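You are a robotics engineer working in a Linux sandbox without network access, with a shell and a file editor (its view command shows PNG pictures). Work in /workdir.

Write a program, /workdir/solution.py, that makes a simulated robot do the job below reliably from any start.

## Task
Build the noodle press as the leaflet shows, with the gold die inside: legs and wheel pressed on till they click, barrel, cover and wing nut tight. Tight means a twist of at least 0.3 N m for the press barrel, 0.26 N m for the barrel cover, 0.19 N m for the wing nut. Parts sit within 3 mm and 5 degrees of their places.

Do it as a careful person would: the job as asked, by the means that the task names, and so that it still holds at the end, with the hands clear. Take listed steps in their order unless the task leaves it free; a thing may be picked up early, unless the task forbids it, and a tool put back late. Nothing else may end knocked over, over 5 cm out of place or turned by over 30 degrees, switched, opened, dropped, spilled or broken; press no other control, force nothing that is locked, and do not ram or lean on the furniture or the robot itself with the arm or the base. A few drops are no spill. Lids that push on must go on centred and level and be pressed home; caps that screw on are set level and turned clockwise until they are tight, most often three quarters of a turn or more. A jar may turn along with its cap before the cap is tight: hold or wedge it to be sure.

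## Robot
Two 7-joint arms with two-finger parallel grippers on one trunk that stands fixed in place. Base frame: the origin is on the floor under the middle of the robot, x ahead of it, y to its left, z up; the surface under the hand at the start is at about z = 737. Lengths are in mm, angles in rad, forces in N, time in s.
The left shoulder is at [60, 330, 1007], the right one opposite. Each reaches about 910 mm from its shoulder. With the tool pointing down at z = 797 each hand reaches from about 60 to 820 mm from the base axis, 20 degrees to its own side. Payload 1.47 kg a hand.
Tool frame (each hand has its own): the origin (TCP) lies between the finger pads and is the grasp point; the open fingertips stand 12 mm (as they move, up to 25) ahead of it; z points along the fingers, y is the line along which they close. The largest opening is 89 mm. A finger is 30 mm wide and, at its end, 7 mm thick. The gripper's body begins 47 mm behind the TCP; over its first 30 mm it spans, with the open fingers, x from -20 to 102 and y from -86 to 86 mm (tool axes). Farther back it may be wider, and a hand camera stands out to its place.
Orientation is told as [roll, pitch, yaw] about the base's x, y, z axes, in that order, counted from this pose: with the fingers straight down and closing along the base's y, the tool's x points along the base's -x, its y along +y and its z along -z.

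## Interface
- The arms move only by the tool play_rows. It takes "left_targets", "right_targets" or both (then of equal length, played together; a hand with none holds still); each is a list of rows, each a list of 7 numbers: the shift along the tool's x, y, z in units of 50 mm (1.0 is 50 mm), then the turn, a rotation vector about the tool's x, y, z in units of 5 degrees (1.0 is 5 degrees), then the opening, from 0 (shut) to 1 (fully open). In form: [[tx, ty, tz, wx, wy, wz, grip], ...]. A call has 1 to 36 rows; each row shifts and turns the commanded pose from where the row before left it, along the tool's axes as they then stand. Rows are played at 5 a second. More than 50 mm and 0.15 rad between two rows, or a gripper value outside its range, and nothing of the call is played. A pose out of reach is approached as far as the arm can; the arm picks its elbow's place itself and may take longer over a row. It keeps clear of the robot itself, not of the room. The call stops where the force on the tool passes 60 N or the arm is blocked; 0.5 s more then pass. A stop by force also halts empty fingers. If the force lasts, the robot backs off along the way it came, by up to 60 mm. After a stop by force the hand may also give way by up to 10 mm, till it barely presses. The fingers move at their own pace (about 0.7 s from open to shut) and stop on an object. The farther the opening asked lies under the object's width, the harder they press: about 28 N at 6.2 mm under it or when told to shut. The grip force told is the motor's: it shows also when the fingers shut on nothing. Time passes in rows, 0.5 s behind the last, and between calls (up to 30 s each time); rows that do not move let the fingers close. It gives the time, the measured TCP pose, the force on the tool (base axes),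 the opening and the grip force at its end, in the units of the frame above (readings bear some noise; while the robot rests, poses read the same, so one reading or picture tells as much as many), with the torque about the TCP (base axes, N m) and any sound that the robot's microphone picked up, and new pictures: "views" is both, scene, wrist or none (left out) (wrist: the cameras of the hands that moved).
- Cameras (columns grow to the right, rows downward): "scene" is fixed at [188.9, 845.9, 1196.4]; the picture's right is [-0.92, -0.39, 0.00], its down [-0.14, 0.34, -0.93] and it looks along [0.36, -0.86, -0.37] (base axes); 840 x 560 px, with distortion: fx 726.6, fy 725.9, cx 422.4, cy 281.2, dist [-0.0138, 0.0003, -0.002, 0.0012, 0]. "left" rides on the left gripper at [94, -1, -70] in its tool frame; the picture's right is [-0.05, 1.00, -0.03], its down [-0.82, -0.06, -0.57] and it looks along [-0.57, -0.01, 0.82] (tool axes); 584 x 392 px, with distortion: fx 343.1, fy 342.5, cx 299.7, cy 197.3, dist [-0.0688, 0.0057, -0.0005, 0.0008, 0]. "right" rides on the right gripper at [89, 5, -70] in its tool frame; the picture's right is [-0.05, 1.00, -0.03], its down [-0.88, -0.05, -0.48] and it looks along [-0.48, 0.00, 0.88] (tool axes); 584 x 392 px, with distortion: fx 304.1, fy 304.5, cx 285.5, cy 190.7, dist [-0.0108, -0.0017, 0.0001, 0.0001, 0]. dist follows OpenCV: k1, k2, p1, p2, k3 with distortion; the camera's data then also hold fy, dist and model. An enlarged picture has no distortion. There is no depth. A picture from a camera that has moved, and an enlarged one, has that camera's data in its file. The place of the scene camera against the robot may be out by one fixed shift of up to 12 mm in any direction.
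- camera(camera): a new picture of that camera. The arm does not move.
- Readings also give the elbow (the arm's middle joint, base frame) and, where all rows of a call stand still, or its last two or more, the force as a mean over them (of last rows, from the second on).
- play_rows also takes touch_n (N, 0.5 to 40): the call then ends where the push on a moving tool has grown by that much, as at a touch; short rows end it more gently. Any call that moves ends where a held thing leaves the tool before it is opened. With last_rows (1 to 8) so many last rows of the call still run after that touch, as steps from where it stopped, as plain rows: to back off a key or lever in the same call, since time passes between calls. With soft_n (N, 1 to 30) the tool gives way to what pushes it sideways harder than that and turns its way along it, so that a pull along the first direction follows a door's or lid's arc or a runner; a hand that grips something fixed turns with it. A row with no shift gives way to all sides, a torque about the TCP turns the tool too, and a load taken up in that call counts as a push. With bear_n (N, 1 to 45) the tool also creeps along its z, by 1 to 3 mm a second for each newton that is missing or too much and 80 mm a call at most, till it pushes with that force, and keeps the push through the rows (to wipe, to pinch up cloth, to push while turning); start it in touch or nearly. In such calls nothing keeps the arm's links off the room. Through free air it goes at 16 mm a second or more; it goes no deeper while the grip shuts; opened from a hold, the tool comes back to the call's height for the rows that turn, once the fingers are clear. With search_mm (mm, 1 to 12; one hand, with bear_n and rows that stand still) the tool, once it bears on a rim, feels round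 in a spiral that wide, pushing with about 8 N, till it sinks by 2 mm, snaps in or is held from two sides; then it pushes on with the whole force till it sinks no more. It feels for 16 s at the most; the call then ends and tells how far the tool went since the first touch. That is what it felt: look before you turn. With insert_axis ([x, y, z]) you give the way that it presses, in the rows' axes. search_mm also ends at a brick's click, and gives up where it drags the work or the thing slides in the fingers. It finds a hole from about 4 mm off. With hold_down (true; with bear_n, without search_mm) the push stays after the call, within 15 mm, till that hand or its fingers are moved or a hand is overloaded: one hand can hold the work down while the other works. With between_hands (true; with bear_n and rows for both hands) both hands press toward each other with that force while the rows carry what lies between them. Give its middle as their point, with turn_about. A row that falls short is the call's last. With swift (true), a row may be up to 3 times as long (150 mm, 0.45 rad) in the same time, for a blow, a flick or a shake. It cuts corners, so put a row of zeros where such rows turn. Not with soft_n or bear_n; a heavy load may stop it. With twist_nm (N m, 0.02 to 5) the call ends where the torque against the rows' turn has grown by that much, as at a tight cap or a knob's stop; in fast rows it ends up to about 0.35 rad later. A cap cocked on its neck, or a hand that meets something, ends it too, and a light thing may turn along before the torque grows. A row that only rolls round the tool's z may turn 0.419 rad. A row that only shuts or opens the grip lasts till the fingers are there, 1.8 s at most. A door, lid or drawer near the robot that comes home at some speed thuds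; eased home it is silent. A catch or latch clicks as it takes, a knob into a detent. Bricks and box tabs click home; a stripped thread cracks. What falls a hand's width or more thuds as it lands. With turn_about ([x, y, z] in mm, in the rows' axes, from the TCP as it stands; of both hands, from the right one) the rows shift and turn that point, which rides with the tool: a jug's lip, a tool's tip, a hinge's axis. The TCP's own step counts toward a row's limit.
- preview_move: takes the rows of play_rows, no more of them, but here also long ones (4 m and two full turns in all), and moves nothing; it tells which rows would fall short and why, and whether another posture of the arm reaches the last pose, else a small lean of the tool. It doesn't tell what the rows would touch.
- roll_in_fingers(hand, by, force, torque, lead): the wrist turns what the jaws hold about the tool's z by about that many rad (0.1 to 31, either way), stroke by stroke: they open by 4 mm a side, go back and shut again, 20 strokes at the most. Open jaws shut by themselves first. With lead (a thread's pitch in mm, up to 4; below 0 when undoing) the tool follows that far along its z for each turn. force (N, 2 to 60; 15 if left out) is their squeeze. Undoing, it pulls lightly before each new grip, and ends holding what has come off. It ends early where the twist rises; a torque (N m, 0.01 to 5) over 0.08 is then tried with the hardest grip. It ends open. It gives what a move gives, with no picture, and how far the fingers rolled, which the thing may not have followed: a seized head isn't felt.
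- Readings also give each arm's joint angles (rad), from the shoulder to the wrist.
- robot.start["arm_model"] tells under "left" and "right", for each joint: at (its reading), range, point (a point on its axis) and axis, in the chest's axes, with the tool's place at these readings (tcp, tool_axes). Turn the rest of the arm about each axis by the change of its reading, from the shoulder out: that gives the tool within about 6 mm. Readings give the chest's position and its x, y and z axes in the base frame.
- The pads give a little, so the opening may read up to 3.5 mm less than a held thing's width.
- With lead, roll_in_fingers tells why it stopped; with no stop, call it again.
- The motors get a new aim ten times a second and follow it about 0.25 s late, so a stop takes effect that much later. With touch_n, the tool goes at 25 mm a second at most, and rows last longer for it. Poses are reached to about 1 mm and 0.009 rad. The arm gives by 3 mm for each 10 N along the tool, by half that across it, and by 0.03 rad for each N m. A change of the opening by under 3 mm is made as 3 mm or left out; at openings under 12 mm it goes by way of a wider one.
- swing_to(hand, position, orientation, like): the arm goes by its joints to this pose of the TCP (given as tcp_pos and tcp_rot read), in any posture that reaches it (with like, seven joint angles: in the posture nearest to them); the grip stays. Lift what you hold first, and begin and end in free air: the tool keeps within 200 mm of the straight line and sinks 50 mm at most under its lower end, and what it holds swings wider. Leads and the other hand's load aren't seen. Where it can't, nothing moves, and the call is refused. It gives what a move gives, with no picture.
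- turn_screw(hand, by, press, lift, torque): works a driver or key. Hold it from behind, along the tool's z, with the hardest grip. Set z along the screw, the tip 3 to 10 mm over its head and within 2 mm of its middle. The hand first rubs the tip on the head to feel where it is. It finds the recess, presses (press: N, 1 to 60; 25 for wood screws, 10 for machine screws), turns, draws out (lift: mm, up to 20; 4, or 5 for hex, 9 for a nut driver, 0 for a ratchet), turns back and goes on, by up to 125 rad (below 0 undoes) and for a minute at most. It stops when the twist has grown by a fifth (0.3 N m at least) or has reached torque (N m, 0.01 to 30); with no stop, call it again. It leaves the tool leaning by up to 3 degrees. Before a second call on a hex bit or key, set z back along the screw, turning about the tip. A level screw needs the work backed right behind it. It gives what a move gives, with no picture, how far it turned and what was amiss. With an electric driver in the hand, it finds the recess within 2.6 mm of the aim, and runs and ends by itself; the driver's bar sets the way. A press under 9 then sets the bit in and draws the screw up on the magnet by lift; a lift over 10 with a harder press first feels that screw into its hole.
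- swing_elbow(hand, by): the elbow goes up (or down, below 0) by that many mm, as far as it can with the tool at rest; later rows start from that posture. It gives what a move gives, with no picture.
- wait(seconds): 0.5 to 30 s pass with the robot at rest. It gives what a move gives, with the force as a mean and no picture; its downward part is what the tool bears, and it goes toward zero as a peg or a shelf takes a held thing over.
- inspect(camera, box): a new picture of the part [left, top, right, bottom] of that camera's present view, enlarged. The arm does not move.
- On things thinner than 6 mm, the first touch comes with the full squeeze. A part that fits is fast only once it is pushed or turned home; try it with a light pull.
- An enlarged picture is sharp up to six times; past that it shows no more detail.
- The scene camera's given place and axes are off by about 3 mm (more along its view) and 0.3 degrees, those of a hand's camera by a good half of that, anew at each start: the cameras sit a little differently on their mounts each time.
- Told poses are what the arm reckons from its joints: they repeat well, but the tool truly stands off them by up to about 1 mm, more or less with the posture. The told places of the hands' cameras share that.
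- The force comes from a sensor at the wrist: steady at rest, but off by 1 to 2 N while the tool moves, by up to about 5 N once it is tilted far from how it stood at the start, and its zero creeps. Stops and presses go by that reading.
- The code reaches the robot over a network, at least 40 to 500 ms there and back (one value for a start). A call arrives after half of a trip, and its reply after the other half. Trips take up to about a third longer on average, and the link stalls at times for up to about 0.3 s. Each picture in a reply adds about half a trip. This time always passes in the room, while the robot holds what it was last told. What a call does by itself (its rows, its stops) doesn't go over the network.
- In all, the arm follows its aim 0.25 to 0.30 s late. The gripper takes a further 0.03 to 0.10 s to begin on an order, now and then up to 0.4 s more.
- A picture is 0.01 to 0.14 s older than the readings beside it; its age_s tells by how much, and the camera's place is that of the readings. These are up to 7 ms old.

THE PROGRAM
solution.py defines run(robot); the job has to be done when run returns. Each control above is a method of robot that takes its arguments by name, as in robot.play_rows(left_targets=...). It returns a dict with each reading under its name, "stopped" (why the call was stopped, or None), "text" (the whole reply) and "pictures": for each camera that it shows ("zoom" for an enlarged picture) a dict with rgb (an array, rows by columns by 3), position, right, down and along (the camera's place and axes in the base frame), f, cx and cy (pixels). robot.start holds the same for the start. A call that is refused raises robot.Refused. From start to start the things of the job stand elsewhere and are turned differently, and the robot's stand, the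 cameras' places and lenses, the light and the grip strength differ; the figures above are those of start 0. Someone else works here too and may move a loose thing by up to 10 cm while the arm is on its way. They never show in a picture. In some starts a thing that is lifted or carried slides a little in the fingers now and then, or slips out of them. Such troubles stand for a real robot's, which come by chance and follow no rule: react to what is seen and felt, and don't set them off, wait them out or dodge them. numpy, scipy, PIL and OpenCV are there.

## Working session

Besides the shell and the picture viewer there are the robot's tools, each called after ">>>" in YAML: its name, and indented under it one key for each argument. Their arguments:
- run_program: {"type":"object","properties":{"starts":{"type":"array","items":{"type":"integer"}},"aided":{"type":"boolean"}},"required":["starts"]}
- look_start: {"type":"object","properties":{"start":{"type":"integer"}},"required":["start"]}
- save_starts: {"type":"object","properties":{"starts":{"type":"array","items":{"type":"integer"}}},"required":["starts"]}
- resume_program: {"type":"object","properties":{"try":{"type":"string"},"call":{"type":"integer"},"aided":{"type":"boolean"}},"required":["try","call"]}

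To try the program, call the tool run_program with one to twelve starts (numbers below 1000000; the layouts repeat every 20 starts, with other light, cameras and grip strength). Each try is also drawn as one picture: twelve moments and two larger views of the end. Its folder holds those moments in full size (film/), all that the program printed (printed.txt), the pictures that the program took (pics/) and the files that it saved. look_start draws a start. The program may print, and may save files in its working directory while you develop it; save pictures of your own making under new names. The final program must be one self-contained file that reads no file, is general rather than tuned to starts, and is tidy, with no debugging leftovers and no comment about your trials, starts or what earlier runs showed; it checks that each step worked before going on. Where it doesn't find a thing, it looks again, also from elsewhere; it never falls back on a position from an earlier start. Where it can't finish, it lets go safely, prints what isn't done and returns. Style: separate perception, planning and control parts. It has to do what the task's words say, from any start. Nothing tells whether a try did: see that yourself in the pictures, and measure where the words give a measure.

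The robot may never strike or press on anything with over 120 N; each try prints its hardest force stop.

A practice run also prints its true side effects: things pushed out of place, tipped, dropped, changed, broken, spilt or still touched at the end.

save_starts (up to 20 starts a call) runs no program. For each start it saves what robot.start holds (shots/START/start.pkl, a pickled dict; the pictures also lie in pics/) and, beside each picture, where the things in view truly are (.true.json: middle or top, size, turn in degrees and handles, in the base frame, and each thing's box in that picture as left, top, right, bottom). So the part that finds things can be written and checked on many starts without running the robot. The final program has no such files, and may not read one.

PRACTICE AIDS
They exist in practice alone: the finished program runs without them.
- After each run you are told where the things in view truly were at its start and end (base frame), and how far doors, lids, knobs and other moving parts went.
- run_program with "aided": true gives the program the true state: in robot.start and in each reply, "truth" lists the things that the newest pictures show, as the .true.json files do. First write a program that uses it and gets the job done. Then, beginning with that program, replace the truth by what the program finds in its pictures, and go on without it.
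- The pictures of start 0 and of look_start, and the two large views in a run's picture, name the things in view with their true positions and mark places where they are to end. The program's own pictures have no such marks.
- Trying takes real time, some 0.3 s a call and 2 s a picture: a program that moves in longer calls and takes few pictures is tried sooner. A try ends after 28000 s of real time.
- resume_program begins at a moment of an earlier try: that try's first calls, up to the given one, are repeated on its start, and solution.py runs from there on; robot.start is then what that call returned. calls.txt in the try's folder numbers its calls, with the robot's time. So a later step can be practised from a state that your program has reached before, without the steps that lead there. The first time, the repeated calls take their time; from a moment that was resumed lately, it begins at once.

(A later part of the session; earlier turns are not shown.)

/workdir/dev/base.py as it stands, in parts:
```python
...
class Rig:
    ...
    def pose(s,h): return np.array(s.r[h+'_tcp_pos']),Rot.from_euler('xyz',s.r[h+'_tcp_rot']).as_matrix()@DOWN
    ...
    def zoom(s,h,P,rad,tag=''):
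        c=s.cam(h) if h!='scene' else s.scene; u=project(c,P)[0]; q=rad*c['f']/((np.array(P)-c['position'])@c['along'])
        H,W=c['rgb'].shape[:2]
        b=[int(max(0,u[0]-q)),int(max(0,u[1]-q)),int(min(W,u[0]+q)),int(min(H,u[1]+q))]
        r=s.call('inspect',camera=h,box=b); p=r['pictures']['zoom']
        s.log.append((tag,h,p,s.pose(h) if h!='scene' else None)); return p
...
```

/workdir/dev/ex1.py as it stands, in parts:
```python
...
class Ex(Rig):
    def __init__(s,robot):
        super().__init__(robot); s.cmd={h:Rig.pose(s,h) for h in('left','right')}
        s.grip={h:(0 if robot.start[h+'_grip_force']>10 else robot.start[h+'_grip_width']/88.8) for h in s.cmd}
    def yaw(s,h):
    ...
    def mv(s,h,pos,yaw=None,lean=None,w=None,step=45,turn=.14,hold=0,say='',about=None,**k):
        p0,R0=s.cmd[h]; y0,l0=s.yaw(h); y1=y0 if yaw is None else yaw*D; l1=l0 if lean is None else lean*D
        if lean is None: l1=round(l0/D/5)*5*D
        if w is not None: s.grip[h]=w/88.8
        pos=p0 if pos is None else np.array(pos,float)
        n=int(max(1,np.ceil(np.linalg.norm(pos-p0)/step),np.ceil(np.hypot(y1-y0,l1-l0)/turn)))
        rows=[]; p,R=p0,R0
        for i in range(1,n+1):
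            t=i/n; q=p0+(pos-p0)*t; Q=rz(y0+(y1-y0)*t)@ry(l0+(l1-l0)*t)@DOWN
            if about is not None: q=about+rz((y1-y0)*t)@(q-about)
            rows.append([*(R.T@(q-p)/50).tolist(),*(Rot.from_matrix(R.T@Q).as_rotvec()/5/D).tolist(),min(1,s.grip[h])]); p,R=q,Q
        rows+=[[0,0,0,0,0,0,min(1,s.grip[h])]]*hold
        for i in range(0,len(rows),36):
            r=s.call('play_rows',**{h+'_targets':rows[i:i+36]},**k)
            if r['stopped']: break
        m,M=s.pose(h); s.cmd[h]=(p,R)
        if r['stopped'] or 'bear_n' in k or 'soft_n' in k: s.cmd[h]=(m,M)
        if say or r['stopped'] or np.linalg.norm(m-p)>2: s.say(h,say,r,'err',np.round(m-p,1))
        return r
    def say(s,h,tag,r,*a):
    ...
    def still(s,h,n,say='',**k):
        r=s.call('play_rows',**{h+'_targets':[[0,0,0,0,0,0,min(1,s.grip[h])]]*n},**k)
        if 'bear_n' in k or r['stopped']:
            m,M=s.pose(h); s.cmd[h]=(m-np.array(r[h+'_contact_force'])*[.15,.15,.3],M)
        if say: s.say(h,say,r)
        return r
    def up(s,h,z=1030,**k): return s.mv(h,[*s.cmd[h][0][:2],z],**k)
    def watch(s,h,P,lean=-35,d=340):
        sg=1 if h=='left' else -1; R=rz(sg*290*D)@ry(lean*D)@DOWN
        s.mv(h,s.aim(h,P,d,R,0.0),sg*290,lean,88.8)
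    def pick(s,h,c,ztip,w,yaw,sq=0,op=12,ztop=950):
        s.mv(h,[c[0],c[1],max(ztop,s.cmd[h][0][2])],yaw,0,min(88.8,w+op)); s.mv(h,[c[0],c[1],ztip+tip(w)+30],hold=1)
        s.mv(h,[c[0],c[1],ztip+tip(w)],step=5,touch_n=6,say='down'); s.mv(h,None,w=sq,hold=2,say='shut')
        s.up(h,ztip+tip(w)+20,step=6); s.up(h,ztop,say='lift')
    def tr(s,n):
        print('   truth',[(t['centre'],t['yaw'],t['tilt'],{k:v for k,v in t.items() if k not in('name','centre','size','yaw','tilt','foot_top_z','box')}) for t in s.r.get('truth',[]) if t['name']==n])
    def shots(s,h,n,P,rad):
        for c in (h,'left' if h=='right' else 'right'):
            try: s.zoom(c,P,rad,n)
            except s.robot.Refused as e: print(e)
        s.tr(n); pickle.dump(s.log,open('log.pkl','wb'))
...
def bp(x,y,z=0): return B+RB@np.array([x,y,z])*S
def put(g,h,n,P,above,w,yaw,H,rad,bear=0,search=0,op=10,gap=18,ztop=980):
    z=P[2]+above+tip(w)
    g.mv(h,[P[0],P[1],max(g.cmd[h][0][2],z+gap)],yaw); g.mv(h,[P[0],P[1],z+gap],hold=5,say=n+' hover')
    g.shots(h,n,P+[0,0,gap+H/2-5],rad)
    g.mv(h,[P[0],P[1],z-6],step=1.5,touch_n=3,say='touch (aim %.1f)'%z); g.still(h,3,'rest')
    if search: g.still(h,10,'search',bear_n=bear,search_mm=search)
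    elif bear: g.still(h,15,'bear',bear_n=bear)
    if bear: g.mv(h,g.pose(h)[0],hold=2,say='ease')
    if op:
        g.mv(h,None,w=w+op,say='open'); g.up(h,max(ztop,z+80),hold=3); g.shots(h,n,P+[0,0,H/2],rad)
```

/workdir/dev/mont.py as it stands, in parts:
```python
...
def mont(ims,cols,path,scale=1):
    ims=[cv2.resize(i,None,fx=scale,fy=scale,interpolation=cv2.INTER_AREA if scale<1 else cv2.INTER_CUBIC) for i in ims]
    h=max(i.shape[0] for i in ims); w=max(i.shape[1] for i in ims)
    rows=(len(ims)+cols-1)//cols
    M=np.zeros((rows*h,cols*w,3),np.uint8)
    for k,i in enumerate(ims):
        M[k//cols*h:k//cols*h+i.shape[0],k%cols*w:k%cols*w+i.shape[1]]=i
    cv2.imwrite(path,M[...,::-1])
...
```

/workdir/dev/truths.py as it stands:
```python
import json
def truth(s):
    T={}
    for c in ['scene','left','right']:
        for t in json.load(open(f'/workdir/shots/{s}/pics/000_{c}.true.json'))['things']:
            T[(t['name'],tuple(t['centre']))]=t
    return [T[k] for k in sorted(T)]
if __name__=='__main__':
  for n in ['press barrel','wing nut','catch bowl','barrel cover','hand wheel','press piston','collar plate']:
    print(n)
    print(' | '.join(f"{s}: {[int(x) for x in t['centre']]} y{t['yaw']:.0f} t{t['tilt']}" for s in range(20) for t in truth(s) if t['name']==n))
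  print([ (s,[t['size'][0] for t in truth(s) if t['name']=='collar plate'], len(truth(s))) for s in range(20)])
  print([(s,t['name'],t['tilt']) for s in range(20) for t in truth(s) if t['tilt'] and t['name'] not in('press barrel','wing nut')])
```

```bash
cd /workdir; cat > dev/p.sh <<'E'
sed -E "s/, 'stopped in row[^}]*//; s/ T \[[^]]*\]//; s/\] \[[^]]*\] (err|F)/] \1/; s/; the commanded pose is now the measured one/ =meas/; s/'stopped': 'stopped in row//; s/\{\}//" $1
E
bash dev/p.sh runs/008_start2/printed.txt | head -90 | cut -c1-250
```

```text
3.0 [-0.525, -0.349, 0.597, 2.086, 0.197, 1.351, -2.142] [24.0, 275.0, 1297.0]
6.3 [-0.531, -0.353, 0.6, 2.089, 0.201, 1.351, -2.147] [22.9, -273.8, 1297.3]
19.4 down [362.9, -334.9, 794.8] err [-0.1  0.1  0.5] F [0.2, 0.1, 0.0] w 56.9 0.1 
21.0 shut [363.4, -335.0, 795.1] err [0.4 0.  0.8] F [-0.5, 0.0, 2.5] w 44.8 27.1 
24.3 lift [362.8, -334.9, 950.0] err [-0.2  0.1  0. ] F [-0.1, -0.1, -0.7] w 44.8 27.0 
30.0 black noodle die hover [550.0, -147.5, 817.4] err [ 0.4 -0.1 -0.4] F [0.1, 0.1, -0.3] w 44.8 27.6 
   truth [([550.0, -147.0, 795.0], 176.0, 0, )]
34.4 touch (aim 799.8) [549.9, -147.3, 800.9] err [0.3 0.1 7.1] F [-0.1, -0.1, 0.2] w 44.8 27.2 {'stopped': "stopped in row 14 (right hand): the force on the tool changed by as much as was asked; the commanded pose now lies on the row's line, as far 
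35.8 rest [549.9, -147.3, 800.9] F [-0.1, -0.3, 0.0] w 44.8 27.6 
37.5 open [549.9, -147.3, 800.9] err [0. 0. 0.] F [-0.2, 0.0, 0.0] w 54.4 0.0 
   truth [([550.0, -147.0, 778.0], 176.0, 0, )]
47.7 down [373.5, -187.2, 793.8] err [-0.5  0.8 -0.5] F [0.1, 0.0, -0.1] w 57.6 0.0 
49.5 shut [373.8, -187.1, 794.2] err [-0.2  0.9 -0.1] F [0.0, 0.2, 0.0] w 44.8 27.3 
52.8 lift [373.0, -188.2, 950.3] err [-1.  -0.2  0.3] F [0.3, -0.1, -0.4] w 44.8 27.9 
58.5 white noodle die hover [478.4, -143.1, 816.9] err [-0.8 -0.6 -0.9] F [0.1, 0.0, -0.4] w 44.8 27.4 
   truth [([477.0, -143.0, 795.0], 176.0, 1, )]
63.0 touch (aim 799.8) [479.3, -142.4, 800.4] err [0.1 0.1 6.6] F [0.1, 0.1, 0.1] w 44.8 27.6 {'stopped': "stopped in row 14 (right hand): the force on the tool changed by as much as was asked; the commanded pose now lies on the row's line, as far al
64.4 rest [479.3, -142.4, 800.4] F [0.0, 0.1, -0.2] w 44.8 27.8 
66.0 open [479.2, -142.4, 800.4] err [-0.1  0.   0. ] F [-0.1, 0.2, -0.3] w 54.7 0.1 
   truth [([478.0, -142.0, 778.0], 176.0, 0, )]
[-1.129, -0.436, 1.377, 2.04, 0.461, 1.222, 0.138] [-0.815, -0.641, 0.991, 2.512, 1.279, 1.122, 1.377]
83.3 down [657.7, 295.9, 801.0] err [-0.3 -0.1 -0.3] F [0.0, -0.1, 0.3] w 86.0 0.0 
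84.9 shut [658.0, 295.7, 801.2] err [ 0.  -0.3 -0.1] F [-0.1, -0.2, 0.1] w 74.3 27.6 
88.0 lift [657.2, 296.6, 948.8] err [-0.8  0.6 -1.2] F [0.0, -0.2, -0.3] w 74.3 28.0 
94.9 catch bowl hover [521.0, -50.6, 831.6] err [ 0.1  0.4 -0.7] F [0.2, -0.2, -0.3] w 74.3 27.9 
   truth [([521.0, -51.0, 807.0], -159.0, 0, )]
99.2 touch (aim 814.3) [521.1, -50.5, 814.9] err [0.2 0.5 6.6] F [0.0, -0.3, 0.5] w 74.3 28.0 {'stopped': "stopped in row 14 (left hand): the force on the tool changed by as much as was asked; the commanded pose now lies on the row's line, as far alo
100.7 rest [521.1, -50.5, 814.9] F [-0.1, -0.1, 0.4] w 74.3 27.7 
101.7 open [521.0, -50.5, 814.9] err [-0.1  0.   0. ] F [-0.1, -0.1, 0.3] w 84.4 0.1 
   truth [([521.0, -51.0, 790.0], -159.0, 0, )]
111.3 down [391.3, 70.5, 831.3] err [-0.7 -0.5  0.3] F [0.0, 0.1, 0.4] w 28.4 0.1 
113.1 shut [391.5, 70.5, 831.5] err [-0.5 -0.5  0.5] F [-0.1, 0.1, 0.3] w 15.7 27.6 
116.2 lift [391.9, 71.1, 950.0] err [-0.1  0.1  0. ] F [0.3, 0.0, -0.2] w 15.1 28.5 
120.8 press leg hover [563.9, -101.6, 849.7] err [-0.7 -0.4 -0.3] F [0.1, -0.2, -0.2] w 15.1 28.1 
   truth [([376.0, 216.0, 798.0], -41.0, 0, ), ([399.0, 168.0, 801.0], 93.0, 0, {}), ([395.0, 120.0, 801.0], -137.0, 0, {}), ([563.0, -102.0, 819.0], 119.0, 0, {})]
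125.4 touch (aim 832.0) [565.1, -101.7, 831.6] err [ 0.5 -0.5  5.6] F [1.6, -0.2, -0.9] w 15.1 28.0 {'stopped': "stopped in row 14 (left hand): the force on the tool changed by as much as was asked; the commanded pose now lies on the row's line, as f
126.8 rest [565.1, -101.7, 831.6] F [3.0, -1.1, -2.2] w 15.1 28.1 
130.7 bear [565.2, -101.9, 831.5] F [-8.4, 12.0, 28.9] w 15.1 28.0 
132.1 ease [565.1, -101.8, 831.5] err [-0.1  0.1  0. ] F [-0.3, 2.0, 15.4] w 15.1 27.9 
133.8 open [565.0, -101.9, 831.4] err [-0.2  0.  -0.1] F [0.0, -0.1, 0.4] w 26.5 0.1 
136.0  [563.0, -100.1, 967.9] err [ -2.2   1.8 -12.1] F [-0.1, -0.2, 0.0] w 26.5 0.0 
   truth [([376.0, 215.0, 798.0], -41.0, 0, ), ([399.0, 168.0, 801.0], 93.0, 0, {}), ([395.0, 119.0, 801.0], -137.0, 0, {}), ([564.0, -102.0, 801.0], 119.0, 0, {})]
139.3  [392.7, 122.0, 968.8] err [ -2.3   2.  -11.2] F [0.2, -0.3, 0.1] w 26.5 0.1 
140.9  [392.7, 122.1, 849.9] err [ -2.3   2.1 -11.1] F [0.2, 0.0, 0.2] w 26.5 0.0 
143.0 down [392.1, 121.7, 820.4] err [ -2.9   1.7 -10.6] F [0.0, -0.1, 0.3] w 26.5 0.0 
144.7 shut [394.6, 121.8, 821.3] err [-0.4  1.8 -9.7] F [4.2, -0.3, 0.6] w 15.7 28.0 
146.3  [392.1, 122.2, 839.7] err [ -2.9   2.2 -11.3] F [0.0, -0.2, 0.0] w 15.7 28.1 
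147.7 lift [392.8, 122.4, 939.3] err [ -2.2   2.4 -10.7] F [0.1, 0.0, -0.2] w 15.7 27.3 
149.9  [468.3, -92.6, 937.6] err [ -2.4   2.1 -12.4] F [-0.1, 0.0, 0.2] w 15.7 27.6 
152.3 press leg hover [467.9, -92.7, 838.8] err [ -2.8   2.  -11.2] F [-0.1, -0.1, 0.0] w 15.7 27.8 
   truth [([376.0, 215.0, 798.0], -41.0, 0, ), ([399.0, 168.0, 801.0], 93.0, 0, {}), ([466.0, -94.0, 820.0], 178.0, 0, {}), ([564.0, -102.0, 801.0], 119.0, 0, {})]
155.6 touch (aim 832.0) [468.8, -92.5, 830.3] err [-1.9  2.2  4.3] F [0.1, -0.1, 0.5] w 15.7 27.7 {'stopped': "stopped in row 8 (left hand): the force on the tool changed by as much as was asked; the commanded pose now lies on the row's line, as far 
157.1 rest [468.9, -92.5, 830.3] F [0.0, 0.0, 0.3] w 15.7 27.8 
160.9 bear [469.4, -93.2, 830.2] F [-4.4, 9.6, 28.9] w 15.7 28.2 
162.4 ease [469.0, -92.5, 830.1] err [-0.4  0.7 -0.1] F [0.2, 2.0, 13.6] w 15.7 27.8 
164.4 open [468.9, -92.5, 830.0] err [-0.5  0.7 -0.2] F [-0.1, 0.0, 0.4] w 26.5 0.0 
166.7  [467.6, -90.3, 971.0] err [-1.8  2.9 -9. ] F [-0.2, -0.1, 0.2] w 26.5 0.1 
   truth [([376.0, 215.0, 798.0], -41.0, 0, ), ([399.0, 168.0, 801.0], 93.0, 0, {}), ([489.0, -87.0, 802.0], -169.0, 35, {}), ([564.0, -102.0, 801.0], 119.0, 0, {})]
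169.8  [397.5, 170.8, 970.7] err [-1.5  2.8 -9.3] F [-0.3, -0.3, 0.4] w 26.5 0.0 
171.4  [398.4, 170.9, 851.4] err [-0.6  2.9 -9.6] F [0.1, 0.0, 0.5] w 26.5 0.0 
173.5 down [398.5, 170.8, 822.1] err [-0.5  2.8 -8.9] F [0.1, -0.1, 0.4] w 26.5 0.1 
175.1 shut [398.5, 170.8, 822.0] err [-0.5  2.8 -9. ] F [0.5, -0.3, 0.3] w 15.7 28.2 
176.8  [398.0, 170.2, 841.6] err [-1.   2.2 -9.4] F [-0.2, -0.2, -0.3] w 15.7 28.2 
178.2 lift [398.0, 170.9, 940.4] err [-1.   2.9 -9.6] F [0.1, 0.0, 0.2] w 15.7 28.0 
181.1  [570.1, -4.0, 940.5] err [-1.   3.3 -9.5] F [-0.2, 0.3, 0.0] w 15.7 28.0 
184.4 press leg hover [569.2, -5.6, 840.6] err [-1.9  1.7 -9.4] F [-0.1, 0.0, 0.1] w 15.7 28.0 
   truth [([376.0, 215.0, 798.0], -41.0, 0, ), ([567.0, -7.0, 820.0], 50.0, 0, {}), ([489.0, -87.0, 802.0], -169.0, 35, {}), ([564.0, -102.0, 801.0], 119.0, 0, {})]
187.7 touch (aim 832.0) [569.3, -5.5, 832.7] err [-1.8  1.8  6.7] F [0.1, 0.0, 1.0] w 15.7 27.6 {'stopped': "stopped in row 8 (left hand): the force on the tool changed by as much as was asked; the commanded pose now lies on the row's line, as far al
189.1 rest [569.3, -5.5, 832.7] F [-0.1, 0.1, 0.7] w 15.7 27.7 
193.0 bear [570.4, -6.6, 832.5] F [-7.3, 8.3, 29.2] w 15.7 27.5 
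194.4 ease [569.2, -6.0, 832.5] err [-1.2  0.6  0. ] F [-2.4, 2.3, 14.0] w 15.7 27.7 
196.1 open [569.2, -5.9, 832.4] err [-1.2  0.7 -0.1] F [0.0, 0.1, 0.3] w 26.5 0.0 
198.3  [566.9, -3.8, 970.8] err [-3.5  2.8 -9.2] F [0.1, 0.0, 0.4] w 26.5 0.1 
   truth [([376.0, 215.0, 798.0], -41.0, 0, ), ([669.0, -78.0, 757.0], 143.0, 90, {}), ([490.0, -88.0, 802.0], -169.0, 35, {}), ([565.0, -102.0, 801.0], 119.0, 0, {})]
201.4  [373.7, 219.7, 969.0] err [ -2.3   3.7 -11. ] F [-0.4, 0.0, 0.1] w 26.5 0.0 
203.1  [374.9, 220.0, 847.0] err [ -1.1   4.  -11. ] F [0.1, 0.0, 0.4] w 26.5 0.0 
205.1 down [375.6, 219.9, 817.1] err [ -0.4   3.9 -10.9] F [0.1, -0.2, 0.5] w 26.5 0.0 
206.8 shut [375.5, 219.8, 817.3] err [ -0.5   3.8 -10.7] F [0.2, -0.2, 0.6] w 15.7 27.9 
208.4  [375.2, 219.8, 837.2] err [ -0.8   3.8 -10.8] F [-0.2, 0.0, 0.0] w 15.7 28.2 
209.9 lift [373.6, 220.0, 939.5] err [ -2.4   4.  -10.5] F [0.0, -0.2, -0.1] w 15.7 28.1 
212.0  [475.2, 2.6, 940.0] err [ -2.    3.4 -10. ] F [0.5, 0.4, 0.3] w 15.7 27.8 
214.4 press leg hover [475.0, 2.7, 840.1] err [-2.2  3.5 -9.9] F [0.1, -0.1, 0.0] w 15.7 28.1 
   truth [([478.0, 0.0, 821.0], 4.0, 1, ), ([669.0, -78.0, 757.0], 143.0, 90, {}), ([490.0, -88.0, 802.0], -169.0, 35, {}), ([565.0, -102.0, 801.0], 119.0, 0, {})]
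218.0 touch (aim 832.0) [475.0, 1.9, 829.5] err [-2.2  2.7  3.5] F [0.1, -0.6, 0.6] w 15.7 28.0 {'stopped': "stopped in row 10 (left hand): the force on the tool changed by as much as was asked; the commanded pose now lies on the row's line, as far a
219.5 rest [475.0, 1.9, 829.5] F [0.0, -0.4, 0.5] w 15.7 27.8 
223.3 bear [476.8, 0.9, 829.2] F [-9.3, 2.7, 28.7] w 15.7 28.3 
224.8 ease [475.5, 0.1, 825.4] err [-1.3 -0.8 -3.8] F [2.7, -3.9, 2.7] w 15.7 27.3 
226.5 open [475.4, 0.2, 825.2] err [-1.4 -0.7 -4. ] F [0.0, -0.1, 0.6] w 26.5 0.1 
228.7  [473.8, 1.8, 973.7] err [-3.   0.9 -6.3] F [0.0, -0.2, 0.3] w 26.5 0.0 
   truth [([477.0, -1.0, 802.0], 8.0, 0, ), ([669.0, -78.0, 757.0], 143.0, 90, {}), ([490.0, -88.0, 802.0], -169.0, 35, {}), ([565.0, -102.0, 801.0], 119.0, 0, {})]
```

```bash
cd /workdir; grep -n "^125.4" runs/008_start2/printed.txt | cut -c100-700; grep -o "^[0-9.]* [a-z]* \|'heard': '[a-z ,]*'" runs/008_start2/printed.txt | grep -B1 heard; grep -n " 10[0-9]\.\| 13[0-9]\." runs/008_start2/calls.txt; cat > dev/a.py <<'E'
from lib import *
L=pickle.load(open('runs/008_start2/log.pkl','rb'))
print([(i,l[0],l[1]) for i,l in enumerate(L)][::4])
mont([L[i][2]['rgb'] for i in (0,1,8,9,12,13,14,15,26)],3,'pics/m.png',.85)
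E
python3 dev/a.py
```

```text
-0.2, -0.9] T [0.0, -0.03, 0.01] w 15.1 28.0 {'stopped': "stopped in row 14 (left hand): the force on the tool changed by as much as was asked; the commanded pose now lies on the row's line, as far along as the tool got", 'heard': 'snap', 'stopped in row 14 (left hand)': "the force on the tool changed by as much as was asked; the commanded pose now lies on the row's line, as far along as the tool got"}
125.4 touch 
'heard': 'snap'
--
241.9  
'heard': 'thud'
48:48 100.7 s play_rows
49:49 101.7 s play_rows
50:50 104.0 s play_rows
51:51 104.3 s inspect
52:52 104.7 s inspect
53:53 107.6 s play_rows
54:54 109.2 s play_rows
65:65 130.7 s play_rows
66:66 132.1 s play_rows
67:67 133.8 s play_rows
68:68 136.0 s play_rows
69:69 136.3 s inspect
70:70 136.7 s inspect
71:71 139.3 s play_rows
[(0, 'black noodle die', 'right'), (4, 'white noodle die', 'right'), (8, 'catch bowl', 'left'), (12, 'press leg', 'left'), (16, 'press leg', 'left'), (20, 'press leg', 'left'), (24, 'press leg', 'left'), (28, 'collar plate', 'left')]
```

View /workdir/pics/m.png

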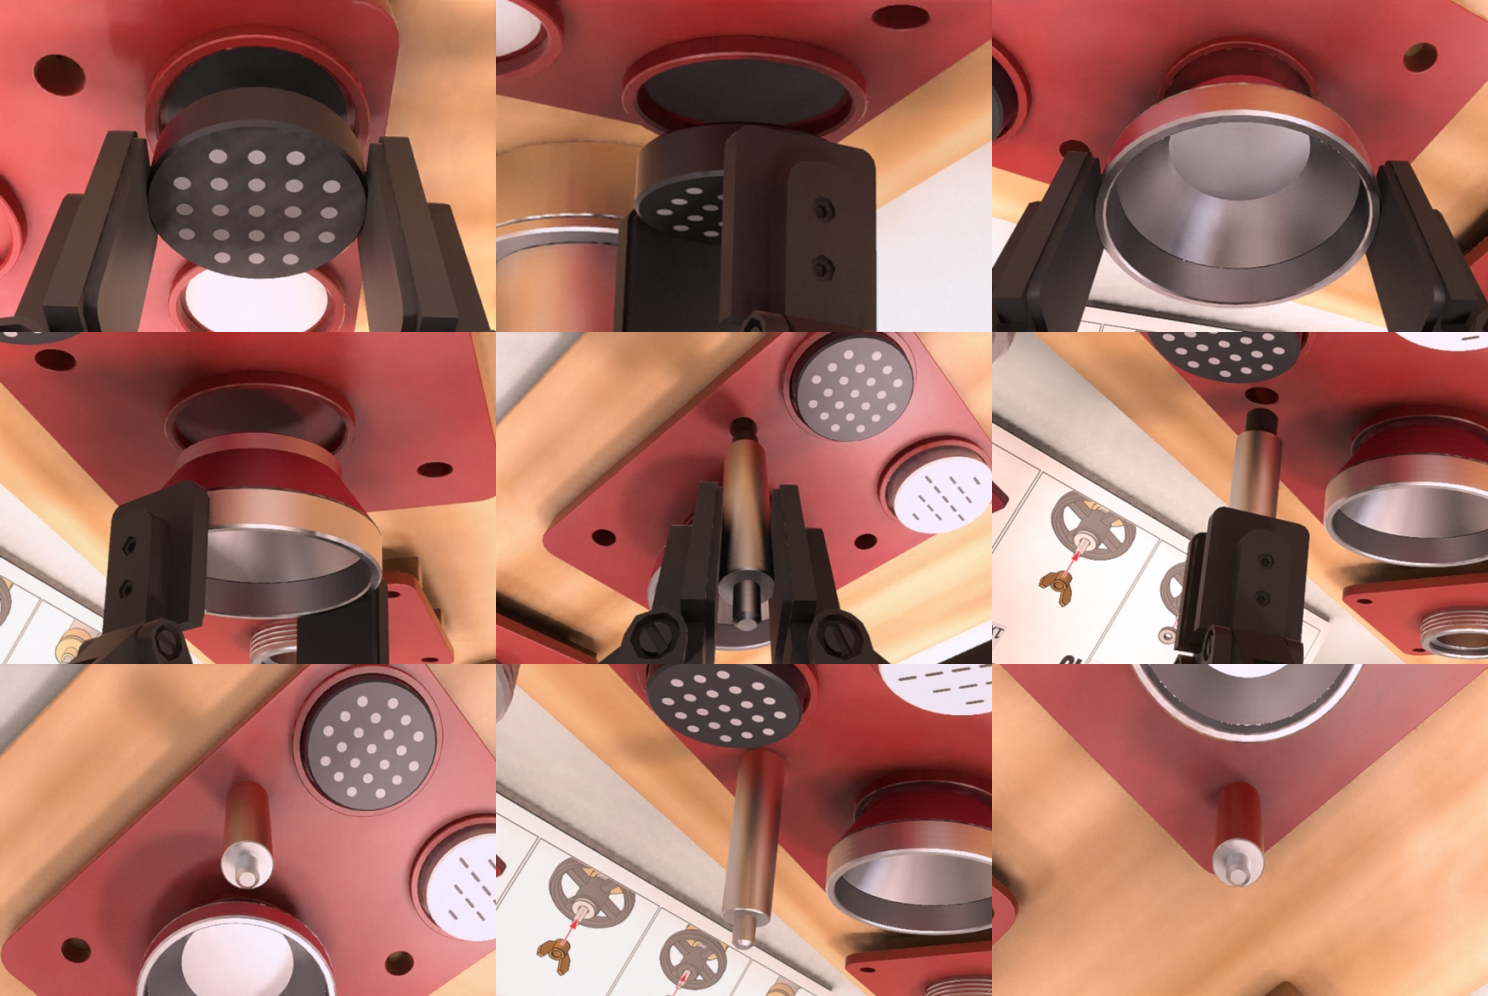

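```bash
cd /workdir; python3 - <<'E'
s=open('dev/ex1.py').read()
s=s.replace("""        if r['stopped'] or 'bear_n' in k or 'soft_n' in k: s.cmd[h]=(m,M)
""","""        if r['stopped'] or 'bear_n' in k or 'soft_n' in k: s.cmd[h]=(m,M)
        elif np.linalg.norm(r[h+'_contact_force'])<4 and (np.linalg.norm(m-p)>1.6 or np.linalg.norm(M-R)>.018): s.cmd[h]=(m,M)
""")
s=s.replace("s.cmd[h]=(m-np.array(r[h+'_contact_force'])*[.15,.15,.3],M)","s.cmd[h]=(m,M)")
s=s.replace("if bear: g.mv(h,g.pose(h)[0],hold=2,say='ease')","if bear: g.still(h,2,'after'); g.mv(h,g.cmd[h][0]+np.array(g.r[h+'_contact_force'])*[.15,.15,.3],hold=2,say='ease')")
s=s.replace("op=12,ztop=950","op=12,ztop=900").replace("ztop=980","ztop=900")
s=s.replace("if t['name']==n])","if t['name']==n and (n!='press leg' or t['centre'][1]<30)])")
open('dev/ex1.py','w').write(s)
E
cat dev/base.py dev/ex1.py - > solution.py <<'E'
def run(robot):
    g=Ex(robot); T={'press leg':[[395,119,801],[399,168,801],[376,215,798]],'collar plate':[[568,144,780]],'gold noodle die':[[369,250*-1,772]],'sealing ring':[[495,279,770]],'press barrel':[[551.5,-252,802]]}
    def held(h): return g.r[h+'_grip_width']>3
    n='press leg'
    for c,xy,yaw,b in zip(T[n],[(40,-40),(-40,40),(-40,-40)],(41,41,131),(0,0,10)):
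        g.pick('left',c,c[2]+5,16,86); put(g,'left',n,bp(*xy,-9),44.5,16,yaw,79,55,bear=b)
    n='collar plate'; g.pick('left',T[n][0],780,57,87,ztop=885); put(g,'left',n,bp(0,0,49),10,57,86,20,80,bear=8,gap=25)
    g.up('left',1000); g.watch('left',bp(0,0,75)); g.mv('right',[400,-300,1050],-94,0)
    n='gold noodle die'; g.pick('right',T[n][0],772,45,-94); put(g,'right',n,bp(0,0,62),5.5,45,-94,12,40)
    g.up('right',1050); g.watch('right',bp(0,0,75))
    n='sealing ring'; g.pick('left',T[n][0],768,56,86,sq=53); put(g,'left',n,bp(0,0,66),1.5,56,86,7,45)
    g.up('left',1000); g.watch('left',bp(0,0,100),-45); g.mv('right',[500,-300,1050],-94,0)
    n='press barrel'; g.pick('right',T[n][0],810,52,-94,ztop=945); put(g,'right',n,bp(0,0,58),51,52,-60,86,70,op=0,gap=28)
    h='right'; P=bp(0,0,95)
    g.shots(h,n,P,70)
    for i in range(4):
        r=g.mv(h,None,-60-60*(i+1),turn=.1,bear_n=6,twist_nm=.45,say='turn'); g.zoom('left',P,70,n); g.tr(n)
        if r['stopped']: break
    pickle.dump(g.log,open('log.pkl','wb'))
E
```

```text
(no output)
```

>>> resume_program:
  try: "008_start2"
  call: 70
  aided: true

```text
start 2: the program ran to its end; ended at 375 s after 134 calls; force stops 0; side effects: np barrel is still touched; picture: runs/009_start2/film.png
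truly, at the start (base frame, mm): catch bowl middle [658.0, 296.0, 776.0], turned -119.0 degrees; collar plate middle [568.0, 144.0, 780.0], turned -3.0 degrees; gold noodle die middle [369.0, -250.0, 772.0], turned 169.0 degrees; sealing ring middle [495.0, 279.0, 770.0], turned -94.0 degrees; press piston middle [553.0, -317.0, 822.0], turned 71.0 degrees; washer middle [455.0, -292.0, 768.0], turned -82.0 degrees; white noodle die middle [374.0, -188.0, 772.0], turned -94.0 degrees; black noodle die middle [363.0, -335.0, 772.0], turned -94.0 degrees; press leg middle [376.0, 216.0, 798.0], turned -41.0 degrees; press leg middle [399.0, 168.0, 801.0], turned 93.0 degrees; press leg middle [395.0, 120.0, 801.0], turned -137.0 degrees; press leg middle [392.0, 71.0, 801.0], turned 74.0 degrees; press barrel middle [551.0, -252.0, 802.0], turned -10.0 degrees; barrel cover middle [562.0, -417.0, 771.0], turned -142.0 degrees; hand wheel middle [451.0, -370.0, 769.0], turned 94.0 degrees; wing nut middle [447.0, -245.0, 766.0], turned 15.0 degrees
truly, at the end (base frame, mm): catch bowl middle [521.0, -51.0, 790.0], turned -159.0 degrees; collar plate middle [522.0, -51.0, 841.0], turned -4.0 degrees; gold noodle die middle [521.0, -51.0, 853.0], turned 166.0 degrees; sealing ring middle [522.0, -51.0, 855.0], turned -94.0 degrees; press piston middle [553.0, -317.0, 822.0], turned 71.0 degrees; washer middle [455.0, -292.0, 768.0], turned -82.0 degrees; white noodle die middle [478.0, -142.0, 778.0], turned 176.0 degrees; black noodle die middle [550.0, -147.0, 778.0], turned 176.0 degrees; press leg middle [477.0, -1.0, 801.0], turned 3.0 degrees; press leg middle [571.0, -8.0, 801.0], turned 50.0 degrees; press leg middle [471.0, -95.0, 801.0], turned 177.0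 degrees; press leg middle [564.0, -102.0, 801.0], turned 119.0 degrees; press barrel middle [522.0, -51.0, 888.0], turned 144.0 degrees; barrel cover middle [562.0, -417.0, 771.0], turned -142.0 degrees; hand wheel middle [451.0, -370.0, 769.0], turned 94.0 degrees; wing nut middle [445.0, -246.0, 766.0], turned 14.0 degrees
e now lies on the row's line, as far along as the tool got", 'stopped in row 12 (left hand)': "the force on the tool changed by as much as was asked; the commanded pose now lies on the row's line, as far along as the tool got"}
321.5 rest [520.3, -51.7, 878.1] [-0.007, 0.007, 1.503] F [0.1, 0.0, 0.5] T [-0.01, -0.08, 0.0] w 54.0 4.0 {}
323.2 open [520.0, -51.0, 877.9] [0.006, -0.002, 1.503] err [-0.8  0.8  0. ] F [-0.3, -0.3, 0.2] T [0.05, -0.05, -0.01] w 65.5 0.1 {}
   truth [([520.0, -51.0, 855.0], -94.0, 0, {})]
346.2 down [551.8, -251.8, 832.0] [0.0, 0.006, -1.641] err [ 0.3  0.2 -0.2] F [-0.2, -0.3, -0.1] T [0.05, -0.03, 0.0] w 63.5 0.0 {}
347.8 shut [552.3, -251.8, 832.3] [0.004, 0.006, -1.641] err [0.8 0.2 0.1] F [-0.5, -0.1, -0.1] T [0.03, -0.08, -0.01] w 49.7 28.1 {}
350.9 lift [551.8, -252.7, 944.6] [0.0, 0.006, -1.641] err [ 0.3 -0.7 -0.4] F [-0.4, -0.3, -1.7] T [0.05, -0.07, 0.01] w 49.7 27.9 {}
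354.8 press barrel hover [521.2, -51.6, 942.5] [0.007, 0.0, -1.047] err [ 0.3 -0.6  1. ] F [-0.4, -0.1, -1.5] T [0.03, -0.06, 0.0] w 49.7 27.6 {}
   truth [([522.0, -52.0, 912.0], 24.0, 0, {})]
358.6 touch (aim 913.5) [521.2, -51.2, 930.6] [0.005, 0.002, -1.047] err [ 0.3 -0.2 23.1] F [-0.2, -0.2, -1.9] T [0.04, -0.04, -0.01] w 49.7 27.6 {'stopped': "stopped in row 11 (right hand): the force on the tool changed by as much as was asked; the commanded pose now lies on the row's line, as far along as the tool got", 'stopped in row 11 (right hand)': "the force on the tool changed by as much as was asked; the commanded pose now lies on the row's line, as far along as the tool got"}
360.0 rest [521.4, -50.9, 931.0] [0.005, 0.002, -1.047] F [-0.1, -0.1, -1.7] T [0.03, -0.03, 0.0] w 49.7 27.5 {}
   truth [([522.0, -52.0, 900.0], 24.0, 0, {})]
363.9 turn [521.6, -50.5, 920.1] [0.004, 0.002, -2.093] err [  0.4   0.7 -10.5] F [-2.4, 0.1, 4.2] T [-0.05, -0.2, 0.06] w 49.7 28.0 {}
   truth [([521.0, -51.0, 889.0], -36.0, 0, {})]
367.4 turn [522.1, -51.0, 919.7] [0.003, -0.002, 3.14] err [ 0.5 -0.5 -0.4] F [-2.6, -1.1, 4.3] T [-0.02, 0.06, 0.05] w 49.7 27.8 {}
   truth [([521.0, -51.0, 889.0], -96.0, 0, {})]
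370.9 turn [521.8, -51.6, 919.3] [0.004, -0.002, 2.095] err [-0.3 -0.6 -0.4] F [-2.6, -1.6, 4.5] T [-0.01, 0.08, 0.06] w 49.7 27.3 {}
   truth [([521.0, -51.0, 888.0], -156.0, 0, {})]
374.3 turn [521.2, -51.6, 918.5] [0.001, -0.007, 1.044] err [-0.6  0.  -0.8] F [-2.1, -1.4, 4.3] T [0.0, 0.11, 0.05] w 49.7 27.5 {}
   truth [([522.0, -51.0, 888.0], 144.0, 0, {})]
```

```bash
cd /workdir; cat > dev/p.sh <<'E'
sed -E "s/, 'stopped in row[^}]*//; s/\] \[[^]]*\] (err|F)/] \1/; s/; the commanded pose is now the measured one/ =meas/; s/'stopped': .stopped in row//; s/\{\}//g; s/the force on the tool changed by as much as was asked; the commanded pose now lies on the row's line, as far along as the tool got/TOUCH/" $1
E
bash dev/p.sh runs/009_start2/printed.txt | grep -v " down \| lift \| open "| head -48 | cut -c1-200;  cat > dev/a.py <<'E'
from lib import *
L=pickle.load(open('runs/009_start2/log.pkl','rb'))
mont([L[i][2]['rgb'] for i in (12,13,15,17,19,20,23,25,27)],3,'pics/m.png',.85)
E
python3 dev/a.py; tail -3 runs/009_start2/calls.txt
```

```text
145.5 shut [395.8, 118.9, 830.7] err [ 0.8 -0.1 -0.3] F [0.0, -0.3, 0.4] T [0.04, 0.01, 0.0] w 15.7 28.0 
154.8 press leg hover [470.5, -95.1, 848.1] err [-0.2 -0.4 -0.8] F [0.1, 0.0, 0.1] T [-0.01, 0.02, 0.0] w 15.7 27.9 
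   truth [([471.0, -95.0, 819.0], 177.0, 0, ), ([564.0, -102.0, 801.0], 119.0, 0, )]
159.1 touch (aim 830.9) [470.5, -95.2, 831.9] err [-0.2 -0.5  7. ] F [0.1, -0.2, 1.0] T [0.02, -0.01, 0.01] w 15.7 27.9 { 13 (left hand): TOUCH"}
160.5 rest [470.5, -95.2, 831.9] F [0.1, -0.2, 0.8] T [0.03, 0.03, 0.01] w 15.7 28.1 
   truth [([470.0, -95.0, 802.0], 177.0, 0, ), ([564.0, -102.0, 801.0], 119.0, 0, )]
171.8 shut [398.7, 167.9, 830.3] err [-0.3 -0.1 -0.7] F [-0.2, -0.2, 0.5] T [0.02, -0.01, 0.0] w 15.7 27.9 
179.0 press leg hover [570.6, -6.7, 848.1] err [-0.5  0.6 -0.8] F [-0.1, 0.0, 0.0] T [-0.01, -0.01, 0.0] w 15.7 27.5 
   truth [([571.0, -7.0, 819.0], 48.0, 0, ), ([470.0, -95.0, 802.0], 177.0, 0, ), ([564.0, -102.0, 801.0], 119.0, 0, )]
183.0 touch (aim 830.9) [570.3, -7.6, 833.1] err [-0.8 -0.3  8.2] F [0.5, -0.8, 0.0] T [-0.08, -0.03, 0.0] w 15.7 27.6 { 12 (left hand): TOUCH"}
184.4 rest [570.4, -7.3, 833.4] F [0.5, -2.2, 0.2] T [-0.14, -0.03, 0.0] w 15.7 28.3 
   truth [([571.0, -8.0, 802.0], 50.0, 0, ), ([470.0, -95.0, 802.0], 177.0, 0, ), ([564.0, -102.0, 801.0], 119.0, 0, )]
196.3 shut [376.1, 215.4, 828.2] err [0.1 0.4 0.2] F [-0.3, -0.1, 0.6] T [0.0, -0.06, 0.02] w 15.7 28.1 
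203.5 press leg hover [476.4, -1.0, 849.7] err [-0.8 -0.2  0.8] F [0.0, 0.0, 0.2] T [0.0, -0.01, -0.01] w 15.7 27.8 
   truth [([476.0, -1.0, 820.0], 3.0, 0, ), ([571.0, -8.0, 802.0], 50.0, 0, ), ([470.0, -95.0, 802.0], 177.0, 0, ), ([564.0, -102.0, 801.0], 119.0, 0, )]
206.8 touch (aim 830.9) [477.2, -1.1, 840.5] err [ 0.  -0.3 15.6] F [0.1, 0.2, 0.0] T [-0.04, -0.04, 0.01] w 15.7 27.6 { 8 (left hand): TOUCH"}
208.3 rest [477.1, -1.2, 840.6] F [0.1, -0.1, 0.2] T [-0.03, -0.02, 0.01] w 15.7 27.4 
212.1 bear [477.6, -1.2, 831.1] F [-1.0, 2.5, 8.6] T [0.09, 0.07, -0.02] w 15.7 28.1 {'heard': 'snap'}
213.3 after [477.6, -1.2, 831.1] F [-0.9, 2.4, 8.6] T [0.11, 0.07, -0.02] w 15.7 27.6 
214.8 ease [477.5, -1.3, 831.1] err [ 0.  -0.5 -2.6] F [0.4, 1.7, 4.8] T [-0.17, 0.07, 0.01] w 15.7 27.4 
   truth [([477.0, -1.0, 801.0], 3.0, 0, ), ([571.0, -8.0, 802.0], 50.0, 0, ), ([470.0, -95.0, 802.0], 177.0, 0, ), ([564.0, -102.0, 801.0], 119.0, 0, )]
226.4 shut [568.3, 144.3, 801.0] err [ 0.3  0.3 -0.4] F [-0.4, 0.3, 1.3] T [0.07, 0.2, -0.02] w 56.9 27.8 
233.3 collar plate hover [521.0, -51.0, 885.4] err [ 0.1  0.  -0.6] F [0.0, -0.1, -2.3] T [-0.01, 0.0, 0.0] w 56.9 27.9 
   truth [([521.0, -51.0, 865.0], -4.0, 0, )]
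238.5 touch (aim 861.0) [521.4, -50.4, 863.2] err [0.5 0.6 8.2] F [0.0, -0.2, -1.7] T [0.05, -0.06, -0.01] w 56.9 28.0 { 18 (left hand): TOUCH"}
239.9 rest [521.5, -50.4, 863.2] F [-0.2, -0.2, -2.0] T [0.04, -0.04, -0.01] w 56.9 27.7 
243.8 bear [521.3, -51.6, 861.9] F [-0.8, 0.0, 4.6] T [0.09, 0.02, 0.02] w 56.9 27.6 {'heard': 'snap, snap'}
245.0 after [521.3, -51.6, 861.9] F [-0.9, 0.1, 4.6] T [0.06, 0.02, 0.0] w 56.9 27.8 
246.5 ease [521.3, -51.5, 861.9] err [ 0.1  0.1 -1.4] F [-0.5, -0.5, 3.5] T [0.0, -0.01, 0.0] w 56.9 27.8 
250.0  [521.3, -50.5, 936.7] err [ 0.1  1.1 -4.3] F [0.0, -0.1, 0.2] T [0.01, -0.01, 0.0] w 67.7 0.0 
   truth [([521.0, -52.0, 841.0], -4.0, 0, )]
271.2 shut [369.5, -249.5, 795.9] err [0.5 0.5 0.6] F [-0.2, 0.2, 0.1] T [-0.03, -0.04, 0.0] w 44.8 27.8 
279.9 gold noodle die hover [521.6, -50.3, 891.2] err [ 0.7  0.7 -0.5] F [-0.3, 0.0, -1.4] T [0.01, -0.03, 0.0] w 44.5 27.4 
   truth [([522.0, -51.0, 868.0], 166.0, 1, )]
284.0 touch (aim 873.7) [521.3, -50.7, 876.4] err [0.4 0.3 8.7] F [-0.1, 0.2, 0.0] T [0.0, -0.04, 0.0] w 44.5 26.4 { 13 (right hand): TOUCH"}
285.5 rest [521.3, -50.7, 876.4] F [-0.2, 0.1, 0.0] T [0.01, -0.02, 0.0] w 44.5 26.6 
   truth [([521.0, -51.0, 853.0], 166.0, 0, )]
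308.5 shut [494.8, 278.3, 788.9] err [-0.2 -0.7 -0.6] F [-0.1, -0.2, 0.6] T [0.03, -0.01, -0.01] w 53.6 0.0 
316.1 sealing ring hover [520.3, -51.0, 890.5] err [-0.6  0.  -0.2] F [-0.4, -0.1, 0.3] T [0.0, -0.05, -0.01] w 53.6 0.1 
   truth [([520.0, -50.0, 871.0], -94.0, 1, )]
320.1 touch (aim 872.7) [520.8, -51.8, 877.9] err [-0.1 -0.8 11.2] F [-0.5, 0.1, 0.8] T [0.0, -0.06, 0.0] w 54.0 4.8 { 12 (left hand): TOUCH"}
321.5 rest [520.3, -51.7, 878.1] F [0.1, 0.0, 0.5] T [-0.01, -0.08, 0.0] w 54.0 4.0 
   truth [([520.0, -51.0, 855.0], -94.0, 0, )]
347.8 shut [552.3, -251.8, 832.3] err [0.8 0.2 0.1] F [-0.5, -0.1, -0.1] T [0.03, -0.08, -0.01] w 49.7 28.1 
354.8 press barrel hover [521.2, -51.6, 942.5] err [ 0.3 -0.6  1. ] F [-0.4, -0.1, -1.5] T [0.03, -0.06, 0.0] w 49.7 27.6 
   truth [([522.0, -52.0, 912.0], 24.0, 0, )]
358.6 touch (aim 913.5) [521.2, -51.2, 930.6] err [ 0.3 -0.2 23.1] F [-0.2, -0.2, -1.9] T [0.04, -0.04, -0.01] w 49.7 27.6 { 11 (right hand): TOUCH"}
360.0 rest [521.4, -50.9, 931.0] F [-0.1, -0.1, -1.7] T [0.03, -0.03, 0.0] w 49.7 27.5 
202 371.1 s inspect
203 374.3 s play_rows
204 374.6 s inspect
```

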